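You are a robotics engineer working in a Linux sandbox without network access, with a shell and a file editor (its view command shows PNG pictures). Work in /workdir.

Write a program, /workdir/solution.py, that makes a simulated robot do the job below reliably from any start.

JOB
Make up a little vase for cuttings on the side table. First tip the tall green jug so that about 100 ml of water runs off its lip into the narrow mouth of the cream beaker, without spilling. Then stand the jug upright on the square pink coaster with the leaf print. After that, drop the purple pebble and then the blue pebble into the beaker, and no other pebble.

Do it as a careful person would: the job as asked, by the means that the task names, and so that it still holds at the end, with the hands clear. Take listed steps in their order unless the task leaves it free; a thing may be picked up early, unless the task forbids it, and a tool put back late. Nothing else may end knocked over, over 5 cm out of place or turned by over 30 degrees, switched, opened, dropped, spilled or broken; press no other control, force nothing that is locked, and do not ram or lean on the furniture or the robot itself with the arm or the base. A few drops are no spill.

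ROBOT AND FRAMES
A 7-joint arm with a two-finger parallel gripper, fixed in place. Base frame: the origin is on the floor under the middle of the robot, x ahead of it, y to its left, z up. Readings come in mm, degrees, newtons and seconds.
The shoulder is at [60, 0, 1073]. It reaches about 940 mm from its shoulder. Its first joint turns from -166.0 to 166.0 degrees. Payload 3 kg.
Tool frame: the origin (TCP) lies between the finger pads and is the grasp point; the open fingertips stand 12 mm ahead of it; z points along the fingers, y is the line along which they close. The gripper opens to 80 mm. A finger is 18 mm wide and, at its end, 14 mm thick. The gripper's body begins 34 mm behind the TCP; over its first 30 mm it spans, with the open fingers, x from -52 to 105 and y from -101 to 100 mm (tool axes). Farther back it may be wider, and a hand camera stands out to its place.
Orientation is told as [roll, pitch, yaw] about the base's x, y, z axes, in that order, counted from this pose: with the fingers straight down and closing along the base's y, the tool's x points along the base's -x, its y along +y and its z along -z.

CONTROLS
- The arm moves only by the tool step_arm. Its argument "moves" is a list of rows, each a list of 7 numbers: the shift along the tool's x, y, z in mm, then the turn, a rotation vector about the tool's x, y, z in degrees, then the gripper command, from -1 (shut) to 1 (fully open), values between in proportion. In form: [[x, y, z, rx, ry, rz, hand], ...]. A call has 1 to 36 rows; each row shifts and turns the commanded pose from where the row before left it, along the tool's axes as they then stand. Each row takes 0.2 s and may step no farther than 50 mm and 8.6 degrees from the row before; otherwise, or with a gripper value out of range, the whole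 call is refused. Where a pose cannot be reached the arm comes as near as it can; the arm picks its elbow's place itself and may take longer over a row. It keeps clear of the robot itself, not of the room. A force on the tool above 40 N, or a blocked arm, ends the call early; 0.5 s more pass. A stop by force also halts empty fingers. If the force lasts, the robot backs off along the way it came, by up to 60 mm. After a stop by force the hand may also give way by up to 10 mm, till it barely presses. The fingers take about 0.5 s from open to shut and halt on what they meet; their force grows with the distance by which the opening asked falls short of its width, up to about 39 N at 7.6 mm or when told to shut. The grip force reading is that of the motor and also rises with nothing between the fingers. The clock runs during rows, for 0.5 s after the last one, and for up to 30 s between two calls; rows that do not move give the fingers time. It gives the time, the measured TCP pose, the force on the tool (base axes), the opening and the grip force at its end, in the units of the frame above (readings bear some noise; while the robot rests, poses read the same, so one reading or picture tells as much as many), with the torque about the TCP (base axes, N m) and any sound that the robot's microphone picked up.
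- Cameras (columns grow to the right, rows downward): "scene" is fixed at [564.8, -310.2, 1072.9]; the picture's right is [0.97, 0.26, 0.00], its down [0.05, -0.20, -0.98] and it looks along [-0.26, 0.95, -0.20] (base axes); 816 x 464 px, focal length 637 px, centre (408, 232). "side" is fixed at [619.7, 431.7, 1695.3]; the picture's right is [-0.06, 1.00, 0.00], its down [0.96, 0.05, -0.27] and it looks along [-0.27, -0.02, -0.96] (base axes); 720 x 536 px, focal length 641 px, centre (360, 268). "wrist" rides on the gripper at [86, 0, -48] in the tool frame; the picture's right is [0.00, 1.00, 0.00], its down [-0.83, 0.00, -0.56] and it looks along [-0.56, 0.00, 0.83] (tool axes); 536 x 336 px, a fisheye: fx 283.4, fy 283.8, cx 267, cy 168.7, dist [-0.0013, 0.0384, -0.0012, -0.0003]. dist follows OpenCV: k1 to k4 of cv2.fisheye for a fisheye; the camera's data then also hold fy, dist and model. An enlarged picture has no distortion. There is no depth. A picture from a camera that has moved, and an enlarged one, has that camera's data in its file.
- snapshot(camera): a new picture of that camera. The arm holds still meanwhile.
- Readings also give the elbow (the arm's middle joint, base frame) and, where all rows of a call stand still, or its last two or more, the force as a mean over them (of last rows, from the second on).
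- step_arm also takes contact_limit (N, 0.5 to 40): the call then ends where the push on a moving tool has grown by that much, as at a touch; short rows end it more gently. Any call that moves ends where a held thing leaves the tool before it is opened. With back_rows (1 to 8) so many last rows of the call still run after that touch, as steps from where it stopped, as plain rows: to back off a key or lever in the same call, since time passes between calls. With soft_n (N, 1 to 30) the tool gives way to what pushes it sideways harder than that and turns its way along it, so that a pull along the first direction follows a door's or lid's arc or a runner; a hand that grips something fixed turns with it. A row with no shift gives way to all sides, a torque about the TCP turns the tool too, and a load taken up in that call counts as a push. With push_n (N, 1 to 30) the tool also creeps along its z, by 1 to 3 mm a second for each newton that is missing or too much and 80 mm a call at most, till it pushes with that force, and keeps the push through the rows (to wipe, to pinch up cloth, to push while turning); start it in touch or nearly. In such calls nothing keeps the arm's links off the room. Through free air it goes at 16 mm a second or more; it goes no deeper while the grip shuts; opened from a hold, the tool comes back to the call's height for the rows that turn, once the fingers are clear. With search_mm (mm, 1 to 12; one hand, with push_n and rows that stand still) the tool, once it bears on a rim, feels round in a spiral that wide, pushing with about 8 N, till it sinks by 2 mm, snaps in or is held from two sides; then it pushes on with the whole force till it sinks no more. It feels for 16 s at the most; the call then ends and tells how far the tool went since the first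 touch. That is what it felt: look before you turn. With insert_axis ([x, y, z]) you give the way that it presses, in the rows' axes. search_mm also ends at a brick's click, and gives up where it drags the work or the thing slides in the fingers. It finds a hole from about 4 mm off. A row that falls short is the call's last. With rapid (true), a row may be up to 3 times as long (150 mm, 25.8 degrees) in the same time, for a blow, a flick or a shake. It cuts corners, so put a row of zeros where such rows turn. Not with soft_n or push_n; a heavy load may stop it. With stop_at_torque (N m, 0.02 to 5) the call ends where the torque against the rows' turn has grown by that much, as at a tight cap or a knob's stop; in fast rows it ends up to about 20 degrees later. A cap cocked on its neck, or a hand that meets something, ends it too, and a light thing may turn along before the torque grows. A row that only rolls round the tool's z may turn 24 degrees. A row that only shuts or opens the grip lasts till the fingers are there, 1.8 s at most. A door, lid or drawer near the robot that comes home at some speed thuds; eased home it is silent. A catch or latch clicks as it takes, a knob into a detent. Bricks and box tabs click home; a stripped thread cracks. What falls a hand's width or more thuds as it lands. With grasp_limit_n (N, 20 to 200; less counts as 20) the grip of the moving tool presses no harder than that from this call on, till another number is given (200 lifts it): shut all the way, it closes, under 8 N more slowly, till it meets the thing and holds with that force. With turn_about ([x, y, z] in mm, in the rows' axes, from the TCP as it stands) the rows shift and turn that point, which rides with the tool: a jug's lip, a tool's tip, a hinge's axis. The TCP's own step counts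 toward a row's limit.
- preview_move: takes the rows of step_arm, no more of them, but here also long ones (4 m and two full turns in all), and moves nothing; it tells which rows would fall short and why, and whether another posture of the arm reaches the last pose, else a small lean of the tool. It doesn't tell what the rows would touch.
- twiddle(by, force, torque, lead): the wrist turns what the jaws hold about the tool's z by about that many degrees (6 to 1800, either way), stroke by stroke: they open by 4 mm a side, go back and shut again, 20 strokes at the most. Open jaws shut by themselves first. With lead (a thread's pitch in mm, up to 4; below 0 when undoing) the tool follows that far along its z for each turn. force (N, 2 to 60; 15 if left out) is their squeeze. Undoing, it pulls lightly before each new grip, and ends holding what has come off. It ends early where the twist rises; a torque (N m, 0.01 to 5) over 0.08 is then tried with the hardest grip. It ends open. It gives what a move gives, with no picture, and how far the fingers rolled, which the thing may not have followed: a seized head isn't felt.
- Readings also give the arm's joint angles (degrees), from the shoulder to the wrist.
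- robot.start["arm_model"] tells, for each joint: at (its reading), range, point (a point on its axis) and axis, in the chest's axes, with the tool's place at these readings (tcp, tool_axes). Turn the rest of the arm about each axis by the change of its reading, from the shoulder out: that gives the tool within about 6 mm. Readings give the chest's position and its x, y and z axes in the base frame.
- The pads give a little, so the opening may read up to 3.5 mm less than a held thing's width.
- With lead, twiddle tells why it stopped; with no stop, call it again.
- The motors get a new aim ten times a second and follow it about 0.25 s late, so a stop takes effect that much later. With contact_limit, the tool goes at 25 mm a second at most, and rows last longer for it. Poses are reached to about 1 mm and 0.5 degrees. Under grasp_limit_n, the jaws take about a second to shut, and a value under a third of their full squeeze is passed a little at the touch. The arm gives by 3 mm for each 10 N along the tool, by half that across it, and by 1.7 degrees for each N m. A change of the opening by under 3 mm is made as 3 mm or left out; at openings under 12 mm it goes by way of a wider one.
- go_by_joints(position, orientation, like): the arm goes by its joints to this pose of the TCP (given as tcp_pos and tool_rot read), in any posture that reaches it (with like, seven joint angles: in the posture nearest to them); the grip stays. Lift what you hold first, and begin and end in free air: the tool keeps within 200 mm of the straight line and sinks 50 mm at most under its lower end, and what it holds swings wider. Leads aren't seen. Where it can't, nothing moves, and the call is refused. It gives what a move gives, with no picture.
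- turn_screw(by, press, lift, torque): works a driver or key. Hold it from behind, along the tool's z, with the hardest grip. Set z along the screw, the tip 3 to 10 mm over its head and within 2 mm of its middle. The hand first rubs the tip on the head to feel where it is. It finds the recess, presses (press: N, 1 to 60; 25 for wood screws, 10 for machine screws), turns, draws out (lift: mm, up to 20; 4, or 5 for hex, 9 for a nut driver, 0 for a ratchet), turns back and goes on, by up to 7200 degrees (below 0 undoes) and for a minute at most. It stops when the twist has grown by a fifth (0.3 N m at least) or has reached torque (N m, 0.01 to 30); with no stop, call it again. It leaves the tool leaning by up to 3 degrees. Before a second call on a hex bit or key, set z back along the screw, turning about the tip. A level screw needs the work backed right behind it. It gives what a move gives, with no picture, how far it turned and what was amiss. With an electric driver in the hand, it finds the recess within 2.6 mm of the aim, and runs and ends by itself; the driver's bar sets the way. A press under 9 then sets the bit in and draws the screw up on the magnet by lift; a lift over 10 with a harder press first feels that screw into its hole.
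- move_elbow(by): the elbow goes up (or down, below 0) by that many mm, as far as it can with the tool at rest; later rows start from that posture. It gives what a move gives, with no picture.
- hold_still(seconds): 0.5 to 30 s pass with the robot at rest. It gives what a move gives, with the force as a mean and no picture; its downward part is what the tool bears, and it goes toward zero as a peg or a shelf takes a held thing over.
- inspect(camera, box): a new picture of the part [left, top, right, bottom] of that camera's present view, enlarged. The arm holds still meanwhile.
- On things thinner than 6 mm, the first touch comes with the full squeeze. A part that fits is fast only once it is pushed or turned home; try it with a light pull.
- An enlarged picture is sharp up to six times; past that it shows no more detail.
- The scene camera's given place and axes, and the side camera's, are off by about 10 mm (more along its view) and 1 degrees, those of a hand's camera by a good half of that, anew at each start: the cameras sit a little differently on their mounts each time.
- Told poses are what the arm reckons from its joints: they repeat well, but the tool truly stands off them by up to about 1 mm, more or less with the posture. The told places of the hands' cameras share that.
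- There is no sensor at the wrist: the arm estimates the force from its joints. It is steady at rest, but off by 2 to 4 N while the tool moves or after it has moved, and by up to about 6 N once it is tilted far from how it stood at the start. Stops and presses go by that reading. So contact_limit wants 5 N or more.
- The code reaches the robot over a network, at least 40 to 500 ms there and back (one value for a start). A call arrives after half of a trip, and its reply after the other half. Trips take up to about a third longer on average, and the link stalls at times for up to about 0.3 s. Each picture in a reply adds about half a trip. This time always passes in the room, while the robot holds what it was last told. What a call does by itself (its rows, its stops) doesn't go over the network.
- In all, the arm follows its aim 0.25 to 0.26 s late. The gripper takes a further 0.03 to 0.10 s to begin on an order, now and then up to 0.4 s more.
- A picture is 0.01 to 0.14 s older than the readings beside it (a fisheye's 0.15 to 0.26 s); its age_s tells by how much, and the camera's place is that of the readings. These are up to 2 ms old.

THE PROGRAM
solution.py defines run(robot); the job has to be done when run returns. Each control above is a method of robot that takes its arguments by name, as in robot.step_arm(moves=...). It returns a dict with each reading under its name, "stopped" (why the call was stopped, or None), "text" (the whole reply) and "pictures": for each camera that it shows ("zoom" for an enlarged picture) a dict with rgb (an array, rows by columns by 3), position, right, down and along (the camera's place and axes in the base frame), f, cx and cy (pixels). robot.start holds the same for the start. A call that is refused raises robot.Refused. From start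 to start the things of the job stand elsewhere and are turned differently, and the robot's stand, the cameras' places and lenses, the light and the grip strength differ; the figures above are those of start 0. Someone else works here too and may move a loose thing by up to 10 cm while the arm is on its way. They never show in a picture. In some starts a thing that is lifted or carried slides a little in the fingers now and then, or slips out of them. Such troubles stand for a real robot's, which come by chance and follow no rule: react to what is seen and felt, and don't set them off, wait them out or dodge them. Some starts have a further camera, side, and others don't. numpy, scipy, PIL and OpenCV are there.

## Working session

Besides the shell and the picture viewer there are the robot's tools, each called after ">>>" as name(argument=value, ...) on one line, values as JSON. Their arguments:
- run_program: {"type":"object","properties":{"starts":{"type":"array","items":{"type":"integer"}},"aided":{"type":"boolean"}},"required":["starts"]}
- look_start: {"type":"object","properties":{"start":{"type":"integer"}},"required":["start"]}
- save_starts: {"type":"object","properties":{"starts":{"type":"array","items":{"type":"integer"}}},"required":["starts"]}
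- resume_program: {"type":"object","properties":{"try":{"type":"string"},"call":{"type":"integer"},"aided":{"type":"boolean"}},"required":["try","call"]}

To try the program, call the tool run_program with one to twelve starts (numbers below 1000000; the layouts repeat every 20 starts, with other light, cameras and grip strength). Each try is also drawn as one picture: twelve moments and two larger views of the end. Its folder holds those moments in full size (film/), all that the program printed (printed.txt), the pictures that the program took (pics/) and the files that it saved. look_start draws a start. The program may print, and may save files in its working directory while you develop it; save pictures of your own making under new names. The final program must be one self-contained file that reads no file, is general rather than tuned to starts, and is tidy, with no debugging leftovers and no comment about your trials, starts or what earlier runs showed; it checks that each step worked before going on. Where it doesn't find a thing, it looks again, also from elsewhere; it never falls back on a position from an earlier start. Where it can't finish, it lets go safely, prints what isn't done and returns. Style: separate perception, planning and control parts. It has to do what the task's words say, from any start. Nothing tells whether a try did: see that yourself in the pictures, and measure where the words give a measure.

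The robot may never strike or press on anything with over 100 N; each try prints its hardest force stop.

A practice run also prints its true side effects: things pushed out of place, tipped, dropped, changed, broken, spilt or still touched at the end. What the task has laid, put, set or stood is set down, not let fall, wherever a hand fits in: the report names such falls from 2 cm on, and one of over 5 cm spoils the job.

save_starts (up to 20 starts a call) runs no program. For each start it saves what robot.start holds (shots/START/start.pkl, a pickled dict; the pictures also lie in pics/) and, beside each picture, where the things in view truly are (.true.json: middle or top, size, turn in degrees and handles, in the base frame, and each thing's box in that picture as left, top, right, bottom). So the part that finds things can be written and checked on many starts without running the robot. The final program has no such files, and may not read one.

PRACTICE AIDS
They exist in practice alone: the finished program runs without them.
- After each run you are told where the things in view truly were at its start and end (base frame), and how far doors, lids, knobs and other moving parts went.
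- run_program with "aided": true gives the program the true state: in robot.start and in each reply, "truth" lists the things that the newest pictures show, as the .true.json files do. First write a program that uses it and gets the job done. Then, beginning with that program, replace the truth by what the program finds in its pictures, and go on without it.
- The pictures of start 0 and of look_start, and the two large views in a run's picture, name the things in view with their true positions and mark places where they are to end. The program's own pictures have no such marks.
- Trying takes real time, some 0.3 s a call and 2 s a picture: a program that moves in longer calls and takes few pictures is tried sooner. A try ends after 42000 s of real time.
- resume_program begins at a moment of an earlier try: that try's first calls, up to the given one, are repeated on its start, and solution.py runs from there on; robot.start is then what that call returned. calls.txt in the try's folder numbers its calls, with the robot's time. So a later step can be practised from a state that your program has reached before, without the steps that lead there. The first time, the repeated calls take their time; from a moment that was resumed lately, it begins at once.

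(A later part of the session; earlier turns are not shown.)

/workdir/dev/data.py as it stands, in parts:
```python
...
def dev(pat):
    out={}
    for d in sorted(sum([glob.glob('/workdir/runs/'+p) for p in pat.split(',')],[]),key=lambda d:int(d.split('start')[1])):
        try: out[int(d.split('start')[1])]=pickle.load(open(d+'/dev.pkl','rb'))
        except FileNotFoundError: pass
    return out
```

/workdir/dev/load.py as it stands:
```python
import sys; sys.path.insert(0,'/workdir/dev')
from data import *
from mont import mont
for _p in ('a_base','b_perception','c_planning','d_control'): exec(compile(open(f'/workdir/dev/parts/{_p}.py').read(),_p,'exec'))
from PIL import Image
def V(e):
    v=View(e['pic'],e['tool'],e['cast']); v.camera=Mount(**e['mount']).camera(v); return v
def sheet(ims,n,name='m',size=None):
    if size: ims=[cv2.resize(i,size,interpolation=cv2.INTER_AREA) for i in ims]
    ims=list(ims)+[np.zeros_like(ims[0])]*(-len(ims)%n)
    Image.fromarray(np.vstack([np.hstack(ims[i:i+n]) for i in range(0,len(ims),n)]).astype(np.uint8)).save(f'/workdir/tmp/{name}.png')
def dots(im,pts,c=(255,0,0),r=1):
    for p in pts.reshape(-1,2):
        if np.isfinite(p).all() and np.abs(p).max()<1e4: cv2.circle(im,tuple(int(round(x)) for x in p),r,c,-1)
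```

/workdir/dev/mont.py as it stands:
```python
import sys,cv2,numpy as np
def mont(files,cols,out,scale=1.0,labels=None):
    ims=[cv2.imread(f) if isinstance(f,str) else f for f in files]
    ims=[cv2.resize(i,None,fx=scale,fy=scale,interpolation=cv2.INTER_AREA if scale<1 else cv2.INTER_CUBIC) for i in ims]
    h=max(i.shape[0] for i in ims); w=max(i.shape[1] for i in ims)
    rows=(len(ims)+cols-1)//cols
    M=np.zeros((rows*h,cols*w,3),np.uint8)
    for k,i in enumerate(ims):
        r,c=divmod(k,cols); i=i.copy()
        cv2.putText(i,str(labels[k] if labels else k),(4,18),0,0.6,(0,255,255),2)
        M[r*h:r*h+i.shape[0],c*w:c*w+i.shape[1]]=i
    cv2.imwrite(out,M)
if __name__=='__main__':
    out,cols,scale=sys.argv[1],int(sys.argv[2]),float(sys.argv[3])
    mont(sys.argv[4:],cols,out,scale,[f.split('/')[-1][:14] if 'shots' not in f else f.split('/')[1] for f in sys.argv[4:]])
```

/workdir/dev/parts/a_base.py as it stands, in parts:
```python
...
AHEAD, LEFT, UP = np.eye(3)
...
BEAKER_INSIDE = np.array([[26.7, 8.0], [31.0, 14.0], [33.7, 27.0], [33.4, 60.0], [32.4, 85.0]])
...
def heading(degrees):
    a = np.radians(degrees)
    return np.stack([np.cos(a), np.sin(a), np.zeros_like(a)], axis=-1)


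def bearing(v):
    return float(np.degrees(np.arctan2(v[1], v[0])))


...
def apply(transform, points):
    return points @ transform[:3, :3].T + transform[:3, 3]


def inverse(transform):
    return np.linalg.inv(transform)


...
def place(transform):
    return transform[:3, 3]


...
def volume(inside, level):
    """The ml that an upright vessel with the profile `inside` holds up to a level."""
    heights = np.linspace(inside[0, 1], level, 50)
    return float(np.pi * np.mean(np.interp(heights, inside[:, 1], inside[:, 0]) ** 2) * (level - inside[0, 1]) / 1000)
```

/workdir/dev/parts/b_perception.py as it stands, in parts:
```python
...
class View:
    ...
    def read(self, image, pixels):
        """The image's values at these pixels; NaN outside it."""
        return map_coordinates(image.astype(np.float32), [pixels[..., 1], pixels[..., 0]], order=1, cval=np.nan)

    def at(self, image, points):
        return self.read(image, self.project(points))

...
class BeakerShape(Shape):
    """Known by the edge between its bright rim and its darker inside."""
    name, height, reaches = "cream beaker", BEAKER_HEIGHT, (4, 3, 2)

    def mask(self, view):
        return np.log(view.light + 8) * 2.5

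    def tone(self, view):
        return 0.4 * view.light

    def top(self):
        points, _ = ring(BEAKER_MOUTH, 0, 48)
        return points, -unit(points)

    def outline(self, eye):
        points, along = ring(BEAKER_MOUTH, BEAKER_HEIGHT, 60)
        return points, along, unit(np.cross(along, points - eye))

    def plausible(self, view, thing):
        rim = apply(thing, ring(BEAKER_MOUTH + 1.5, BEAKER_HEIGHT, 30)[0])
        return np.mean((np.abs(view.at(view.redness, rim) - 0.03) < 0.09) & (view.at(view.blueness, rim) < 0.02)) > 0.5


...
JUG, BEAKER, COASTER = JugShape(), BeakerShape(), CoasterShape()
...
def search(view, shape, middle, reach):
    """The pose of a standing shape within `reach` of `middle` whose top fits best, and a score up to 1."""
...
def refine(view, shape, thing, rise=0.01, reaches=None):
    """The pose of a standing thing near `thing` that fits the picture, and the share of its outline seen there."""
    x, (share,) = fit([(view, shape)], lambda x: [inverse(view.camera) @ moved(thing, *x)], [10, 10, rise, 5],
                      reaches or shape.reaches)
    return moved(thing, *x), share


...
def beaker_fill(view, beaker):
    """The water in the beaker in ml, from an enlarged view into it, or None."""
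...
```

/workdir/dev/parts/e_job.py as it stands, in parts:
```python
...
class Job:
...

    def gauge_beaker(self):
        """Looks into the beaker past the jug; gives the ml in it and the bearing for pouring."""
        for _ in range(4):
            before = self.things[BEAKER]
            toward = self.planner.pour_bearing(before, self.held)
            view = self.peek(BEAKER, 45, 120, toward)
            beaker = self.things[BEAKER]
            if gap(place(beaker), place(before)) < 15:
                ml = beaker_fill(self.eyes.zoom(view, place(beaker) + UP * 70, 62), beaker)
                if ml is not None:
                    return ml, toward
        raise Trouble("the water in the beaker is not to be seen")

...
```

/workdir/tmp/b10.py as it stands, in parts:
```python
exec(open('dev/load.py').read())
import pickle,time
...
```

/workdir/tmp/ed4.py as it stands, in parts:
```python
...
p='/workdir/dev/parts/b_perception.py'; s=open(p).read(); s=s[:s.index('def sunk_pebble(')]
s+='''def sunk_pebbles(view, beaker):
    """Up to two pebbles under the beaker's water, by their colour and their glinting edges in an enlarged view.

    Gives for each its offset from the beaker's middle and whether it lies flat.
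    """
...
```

View /workdir/tmp/m.png

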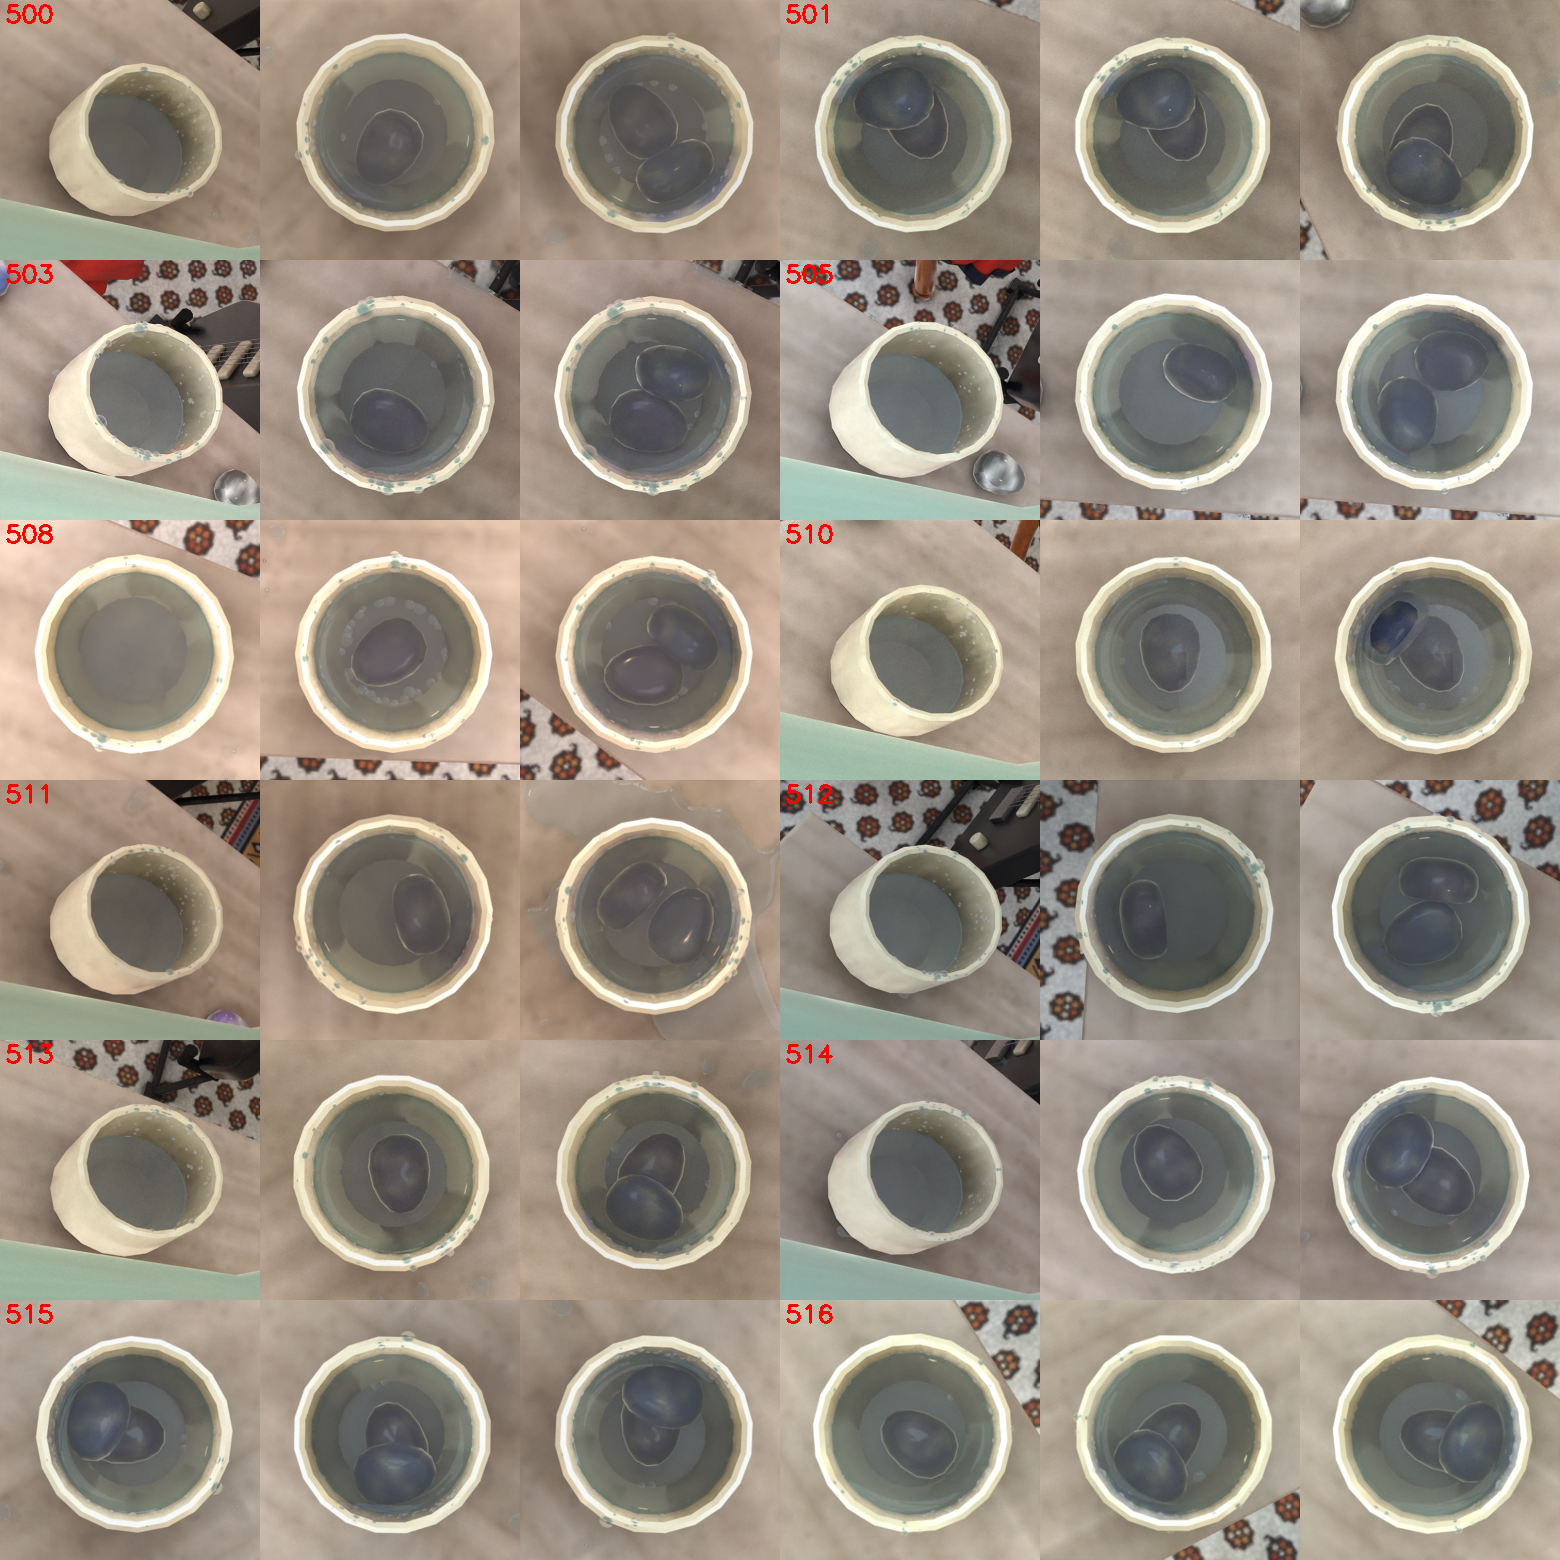

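```bash
cd /workdir && cat > tmp/g1.py <<'E'
exec(open('dev/load.py').read())
ims=[]
levels=np.arange(65.,15,-0.25)
for s,(L,N) in dev('101*').items():
    zs=[e for e in L if 'gauge_beaker' in e['tag'] and e['tag'].endswith('zoom')]
    for e in zs[-2:]:
        v=V(e); b,_=refine(v,BEAKER,e['things']['cream beaker'],reaches=(14,8,5))
        eye=apply(inverse(b),place(v.camera)); around=heading(bearing(-eye)+np.arange(-40,40,0.67))
        wall=around[None]*np.interp(levels,BEAKER_INSIDE[:,1],BEAKER_INSIDE[:,0])[:,None,None]+UP*levels[:,None,None]
        im=np.nan_to_num(np.stack([v.at(v.rgb[...,c],apply(b,wall)) for c in range(3)],-1)); im=np.clip(im*150/im.mean(),0,255).astype(np.uint8).copy()
        ml=beaker_fill(v,e['things']['cream beaker']); z=brentq(lambda z:volume(BEAKER_INSIDE,z)-ml,8,80)
        r=int((65-z)*4); cv2.line(im,(0,r),(12,r),(255,0,0),1); cv2.putText(im,'%d %.0f'%(s,ml),(3,14),0,0.45,(0,0,200),1)
        ims.append(im)
sheet(ims,12)
E
python3 tmp/g1.py
```

```text
(no output)
```

View /workdir/tmp/m.png

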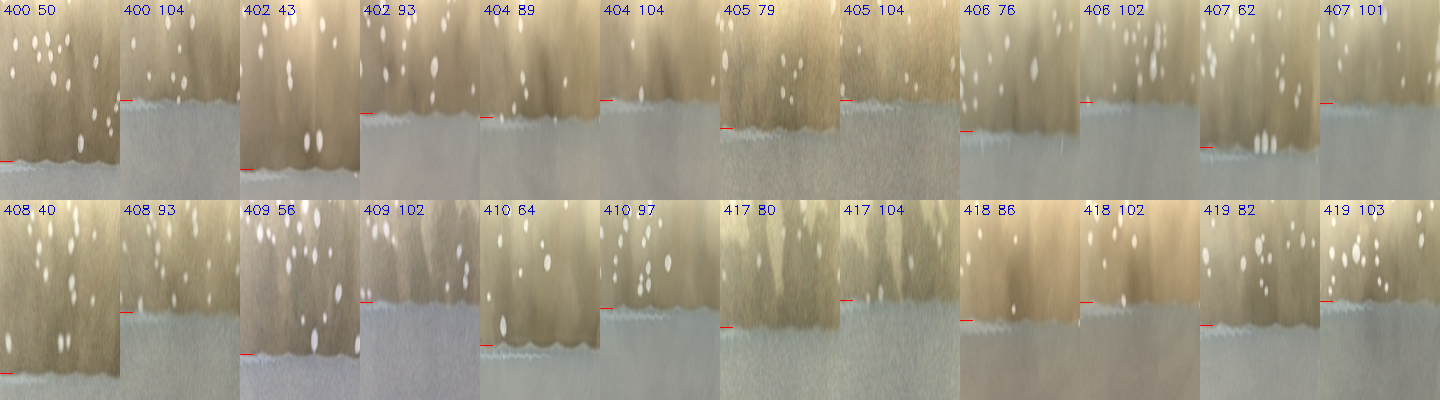

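```bash
cd /workdir && python3 - <<'E'
import numpy as np,re,glob
J={500:(634,544,148,647,566),501:(597,593,153,608,614),503:(863,123,114,887,135),505:(583,310,151,597,334),508:(721,510,142,739,534),510:(648,356,136,665,375),511:(610,543,165,618,570),512:(687,577,147,702,600),513:(715,505,141,732,529),514:(684,573,148,698,593),515:(639,347,136,656,365),516:(714,459,139,731,480)}
print('jug axis off coaster middle',[round(float(np.hypot(x-26.5*np.cos(np.radians(a+90))-cx,y-26.5*np.sin(np.radians(a+90))-cy)),1) for x,y,a,cx,cy in J.values()])
R=[]
for f in sum([glob.glob(f'runs/{r}_*/printed.txt') for r in ('054','055','101')],[]):
    t=open(f).read(); m=re.search(r'about (\d+) ml',t); p=re.search(r'in 1 \[\(\[(-?\d+), (-?\d+)\], (\d)',t)
    if m and p: R.append((int(m[1]),int(np.hypot(int(p[1]),int(p[2]))),int(p[3])))
print(sorted(R))
E
```

```text
jug axis off coaster middle [1.1, 2.8, 1.2, 1.4, 3.5, 1.4, 1.8, 1.0, 3.4, 2.5, 1.8, 1.1]
[(90, 6, 1), (91, 4, 0), (93, 2, 1), (93, 11, 1), (93, 12, 0), (95, 6, 1), (95, 7, 1), (96, 5, 1), (97, 7, 1), (98, 4, 1), (101, 4, 1), (102, 5, 1), (102, 6, 1), (102, 9, 1), (102, 18, 1), (103, 1, 1), (104, 2, 1), (104, 3, 1), (104, 4, 1), (104, 4, 1), (104, 6, 1), (104, 12, 1), (104, 18, 0)]
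```

View /workdir/runs/103_start508/film.png

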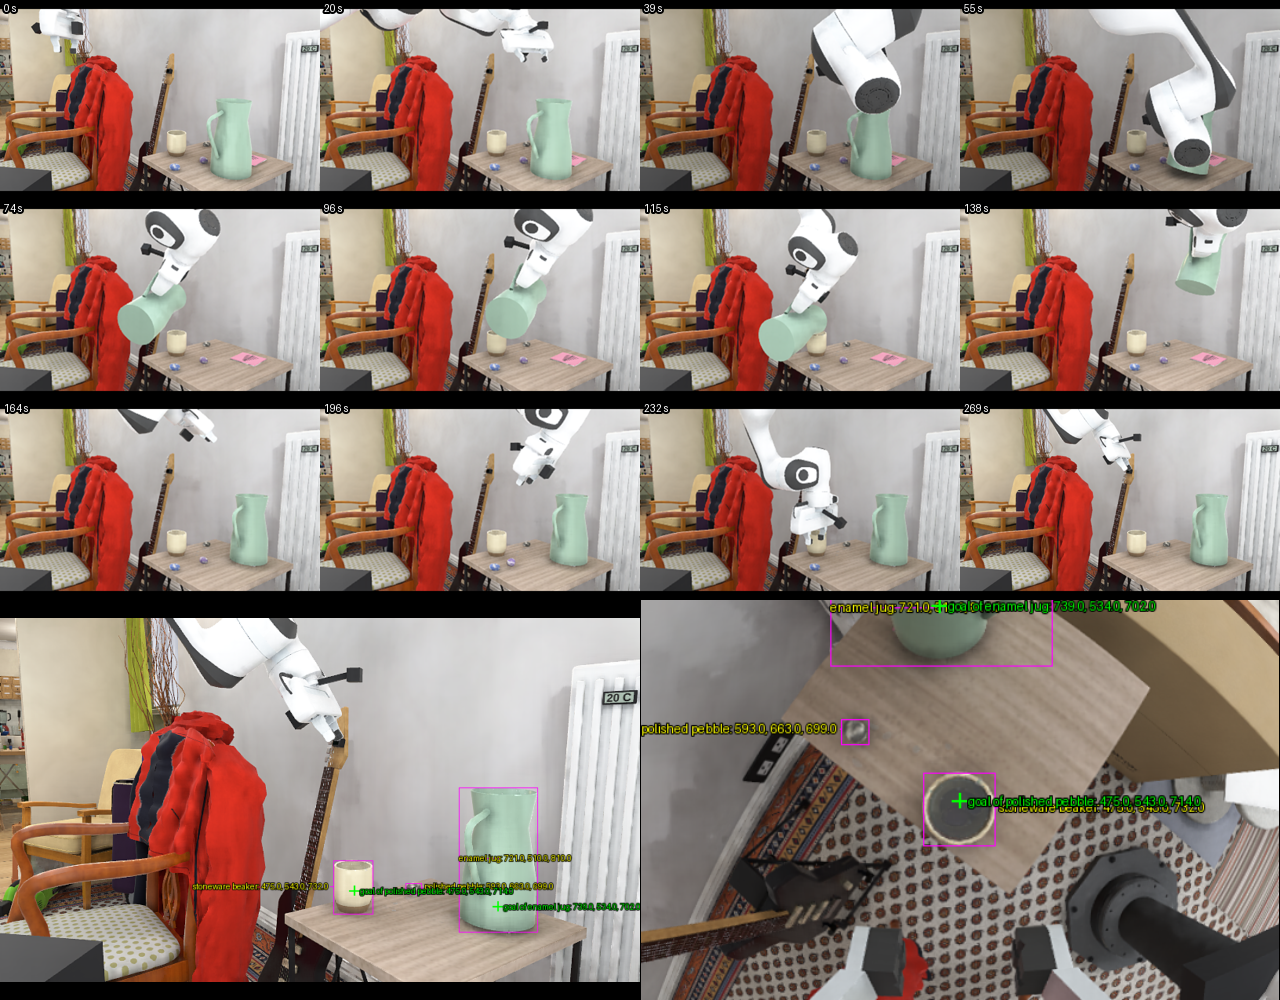

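```bash
cd /workdir && md5sum solution.py
```

```text
374e1c9556bafa0031e18e42dd231f87  solution.py
```

>>> run_program(starts=[602,604,606,607,609,611,614,617,618,619], aided=false)

```text
start 602: the program ran to its end; ended at 250 s after 165 calls; force stops 0; side effects: none; picture: runs/104_start602/film.png
truly, at the start (base frame, mm): enamel jug middle [546.0, 364.0, 805.0], turned 135.0 degrees; stoneware beaker middle [451.0, 487.0, 732.0], turned 99.0 degrees; printed coaster middle [657.0, 520.0, 692.0], turned -28.0 degrees; polished pebble middle [386.0, 407.0, 699.0], turned -89.0 degrees; polished pebble middle [352.0, 460.0, 699.0], turned -138.0 degrees
truly, at the end (base frame, mm): enamel jug middle [641.0, 496.0, 810.0], turned 146.0 degrees; stoneware beaker middle [451.0, 487.0, 732.0], turned 99.0 degrees; printed coaster middle [657.0, 520.0, 692.0], turned -28.0 degrees; polished pebble middle [451.0, 494.0, 703.0], turned -59.0 degrees; polished pebble middle [473.0, 489.0, 724.0], turned -46.0 degrees; polished pebble middle [494.0, 623.0, 699.0], turned -135.0 degrees; side table middle [522.0, 467.0, 347.0], turned -135.0 degrees
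The beaker holds about 105 ml.
The job is done.

start 604: the program ran to its end; ended at 329 s after 179 calls; force stops 0; side effects: none; picture: runs/104_start604/film.png
truly, at the start (base frame, mm): enamel jug middle [468.0, 284.0, 805.0], turned -41.0 degrees; stoneware beaker middle [413.0, 498.0, 732.0], turned -135.0 degrees; printed coaster middle [595.0, 468.0, 692.0], turned 24.0 degrees; polished pebble middle [393.0, 406.0, 699.0], turned 7.0 degrees; polished pebble middle [266.0, 361.0, 699.0], turned 39.0 degrees
truly, at the end (base frame, mm): enamel jug middle [585.0, 445.0, 810.0], turned 161.0 degrees; stoneware beaker middle [413.0, 498.0, 732.0], turned -135.0 degrees; printed coaster middle [595.0, 467.0, 692.0], turned 24.0 degrees; polished pebble middle [405.0, 492.0, 703.0], turned 96.0 degrees; polished pebble middle [400.0, 504.0, 720.0], turned 115.0 degrees; polished pebble middle [438.0, 580.0, 699.0], turned -135.0 degrees; side table middle [467.0, 424.0, 347.0], turned -135.0 degrees
The beaker holds about 96 ml.
The job is done.

start 606: the program ran to its end; ended at 297 s after 203 calls; force stops 0; side effects: none; picture: runs/104_start606/film.png
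truly, at the start (base frame, mm): enamel jug middle [526.0, 425.0, 805.0], turned -47.0 degrees; stoneware beaker middle [344.0, 610.0, 732.0], turned -142.0 degrees; printed coaster middle [594.0, 675.0, 692.0], turned -6.0 degrees; polished pebble middle [462.0, 540.0, 699.0], turned 3.0 degrees; polished pebble middle [384.0, 529.0, 699.0], turned 82.0 degrees
truly, at the end (base frame, mm): enamel jug middle [584.0, 649.0, 810.0], turned 156.0 degrees; stoneware beaker middle [344.0, 610.0, 732.0], turned -142.0 degrees; printed coaster middle [594.0, 675.0, 692.0], turned -6.0 degrees; polished pebble middle [342.0, 622.0, 703.0], turned -145.0 degrees; polished pebble middle [357.0, 605.0, 707.0], turned 44.0 degrees; polished pebble middle [469.0, 719.0, 699.0], turned -135.0 degrees
The jug has slid in the fingers; taking it anew.
The beaker holds about 109 ml.
The job is done.

start 607: the program ran to its end; ended at 450 s after 281 calls; force stops 0; side effects: none; picture: runs/104_start607/film.png
truly, at the start (base frame, mm): enamel jug middle [469.0, 195.0, 805.0], turned -52.0 degrees; stoneware beaker middle [322.0, 418.0, 732.0], turned 36.0 degrees; printed coaster middle [537.0, 401.0, 692.0], turned -101.0 degrees; polished pebble middle [276.0, 241.0, 699.0], turned 160.0 degrees; polished pebble middle [325.0, 291.0, 699.0], turned -14.0 degrees
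truly, at the end (base frame, mm): enamel jug middle [522.0, 380.0, 810.0], turned 145.0 degrees; stoneware beaker middle [322.0, 418.0, 732.0], turned 36.0 degrees; printed coaster middle [537.0, 401.0, 692.0], turned -101.0 degrees; polished pebble middle [316.0, 422.0, 703.0], turned -167.0 degrees; polished pebble middle [330.0, 404.0, 709.0], turned 39.0 degrees; polished pebble middle [393.0, 463.0, 699.0], turned -135.0 degrees
The jug has slid in the fingers; taking it anew.
The jug has slid in the fingers; taking it anew.
The beaker holds about 98 ml.
The job is done.

start 609: the program ran to its end; ended at 317 s after 188 calls; force stops 0; side effects: none; picture: runs/104_start609/film.png
truly, at the start (base frame, mm): enamel jug middle [594.0, 282.0, 805.0], turned 135.0 degrees; stoneware beaker middle [471.0, 505.0, 732.0], turned -134.0 degrees; printed coaster middle [667.0, 480.0, 692.0], turned 153.0 degrees; polished pebble middle [503.0, 341.0, 699.0], turned -124.0 degrees; polished pebble middle [378.0, 388.0, 699.0], turned 22.0 degrees
truly, at the end (base frame, mm): enamel jug middle [655.0, 456.0, 810.0], turned 158.0 degrees; stoneware beaker middle [471.0, 505.0, 732.0], turned -134.0 degrees; printed coaster middle [667.0, 480.0, 692.0], turned 153.0 degrees; polished pebble middle [464.0, 517.0, 703.0], turned -140.0 degrees; polished pebble middle [472.0, 495.0, 711.0], turned -81.0 degrees; polished pebble middle [542.0, 542.0, 699.0], turned -135.0 degrees; side table middle [570.0, 386.0, 347.0], turned -135.0 degrees
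The beaker holds about 96 ml.
Trouble with the purple pebble: stopped in row 4: the held thing left the tool.
Trouble with the blue pebble: the blue pebble is not where it was.
The job is done.

start 611: the program ran to its end; ended at 240 s after 171 calls; force stops 0; side effects: none; picture: runs/104_start611/film.png
truly, at the start (base frame, mm): enamel jug middle [511.0, 386.0, 805.0], turned -131.0 degrees; stoneware beaker middle [399.0, 522.0, 732.0], turned -167.0 degrees; printed coaster middle [618.0, 570.0, 692.0], turned -70.0 degrees; polished pebble middle [478.0, 580.0, 699.0], turned -137.0 degrees; polished pebble middle [310.0, 435.0, 699.0], turned 71.0 degrees
truly, at the end (base frame, mm): enamel jug middle [611.0, 544.0, 810.0], turned 165.0 degrees; stoneware beaker middle [399.0, 522.0, 732.0], turned -167.0 degrees; printed coaster middle [618.0, 570.0, 692.0], turned -70.0 degrees; polished pebble middle [395.0, 522.0, 703.0], turned -124.0 degrees; polished pebble middle [393.0, 505.0, 718.0], turned 141.0 degrees; polished pebble middle [451.0, 662.0, 699.0], turned -135.0 degrees; side table middle [479.0, 507.0, 347.0], turned -135.0 degrees
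truly, parts that move: radiator valve turns from 0 (shut) to 270 (open) degrees: 0 at the start, 0 to 0 on the way, 0 at the end
The beaker holds about 106 ml.
The job is done.

start 614: the program ran to its end; ended at 262 s after 171 calls; force stops 0; side effects: spilled 104 ml or g; something was spilt; picture: runs/104_start614/film.png
truly, at the start (base frame, mm): enamel jug middle [532.0, 436.0, 805.0], turned -45.0 degrees; stoneware beaker middle [455.0, 583.0, 732.0], turned -3.0 degrees; printed coaster middle [698.0, 593.0, 692.0], turned -133.0 degrees; polished pebble middle [365.0, 447.0, 699.0], turned 32.0 degrees; polished pebble middle [324.0, 585.0, 699.0], turned 119.0 degrees
truly, at the end (base frame, mm): enamel jug middle [683.0, 570.0, 810.0], turned 148.0 degrees; stoneware beaker middle [455.0, 583.0, 732.0], turned -3.0 degrees; printed coaster middle [698.0, 594.0, 692.0], turned -133.0 degrees; polished pebble middle [441.0, 593.0, 707.0], turned 56.0 degrees; polished pebble middle [460.0, 584.0, 712.0], turned 122.0 degrees; polished pebble middle [477.0, 711.0, 699.0], turned -135.0 degrees; side table middle [505.0, 556.0, 347.0], turned -135.0 degrees
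The beaker holds about 105 ml.
The job is done.

start 617: the program ran to its end; ended at 222 s after 157 calls; force stops 0; side effects: none; picture: runs/104_start617/film.png
truly, at the start (base frame, mm): enamel jug middle [533.0, 363.0, 805.0], turned 135.0 degrees; stoneware beaker middle [382.0, 545.0, 733.0], turned 53.0 degrees; printed coaster middle [660.0, 494.0, 693.0], turned 90.0 degrees; polished pebble middle [385.0, 427.0, 699.0], turned -26.0 degrees; polished pebble middle [438.0, 452.0, 700.0], turned -58.0 degrees
truly, at the end (base frame, mm): enamel jug middle [644.0, 473.0, 810.0], turned 144.0 degrees; stoneware beaker middle [383.0, 545.0, 733.0], turned 53.0 degrees; printed coaster middle [660.0, 494.0, 692.0], turned 90.0 degrees; polished pebble middle [386.0, 537.0, 704.0], turned -4.0 degrees; polished pebble middle [387.0, 559.0, 708.0], turned -2.0 degrees; polished pebble middle [481.0, 622.0, 700.0], turned -135.0 degrees
The beaker holds about 100 ml.
The job is done.

start 618: the program ran to its end; ended at 313 s after 222 calls; force stops 0; side effects: spilled 103 ml or g; something was spilt; picture: runs/104_start618/film.png
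truly, at the start (base frame, mm): enamel jug middle [509.0, 330.0, 805.0], turned -133.0 degrees; stoneware beaker middle [464.0, 509.0, 732.0], turned -50.0 degrees; printed coaster middle [614.0, 504.0, 692.0], turned 41.0 degrees; polished pebble middle [363.0, 403.0, 699.0], turned -172.0 degrees; polished pebble middle [288.0, 435.0, 699.0], turned -94.0 degrees
truly, at the end (base frame, mm): enamel jug middle [607.0, 478.0, 810.0], turned 162.0 degrees; stoneware beaker middle [464.0, 509.0, 732.0], turned -50.0 degrees; printed coaster middle [614.0, 504.0, 692.0], turned 42.0 degrees; polished pebble middle [450.0, 510.0, 706.0], turned -33.0 degrees; polished pebble middle [482.0, 504.0, 710.0], turned -35.0 degrees; polished pebble middle [477.0, 619.0, 699.0], turned -135.0 degrees; side table middle [506.0, 463.0, 347.0], turned -135.0 degrees
The jug has slid in the fingers; taking it anew.
The beaker holds about 104 ml.
The job is done.

start 619: the program ran to its end; ended at 315 s after 182 calls; force stops 0; side effects: none; picture: runs/104_start619/film.png
truly, at the start (base frame, mm): enamel jug middle [532.0, 382.0, 805.0], turned -38.0 degrees; stoneware beaker middle [438.0, 528.0, 732.0], turned -150.0 degrees; printed coaster middle [602.0, 607.0, 692.0], turned -16.0 degrees; polished pebble middle [294.0, 544.0, 699.0], turned -109.0 degrees; polished pebble middle [324.0, 424.0, 699.0], turned 173.0 degrees
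truly, at the end (base frame, mm): enamel jug middle [588.0, 585.0, 810.0], turned 153.0 degrees; stoneware beaker middle [438.0, 527.0, 732.0], turned -150.0 degrees; printed coaster middle [602.0, 607.0, 692.0], turned -16.0 degrees; polished pebble middle [450.0, 515.0, 706.0], turned -128.0 degrees; polished pebble middle [425.0, 539.0, 709.0], turned -45.0 degrees; polished pebble middle [455.0, 662.0, 699.0], turned -135.0 degrees; side table middle [483.0, 507.0, 347.0], turned -135.0 degrees
The beaker holds about 101 ml.
Trouble with the purple pebble: the purple pebble is not where it was.
The job is done.
```

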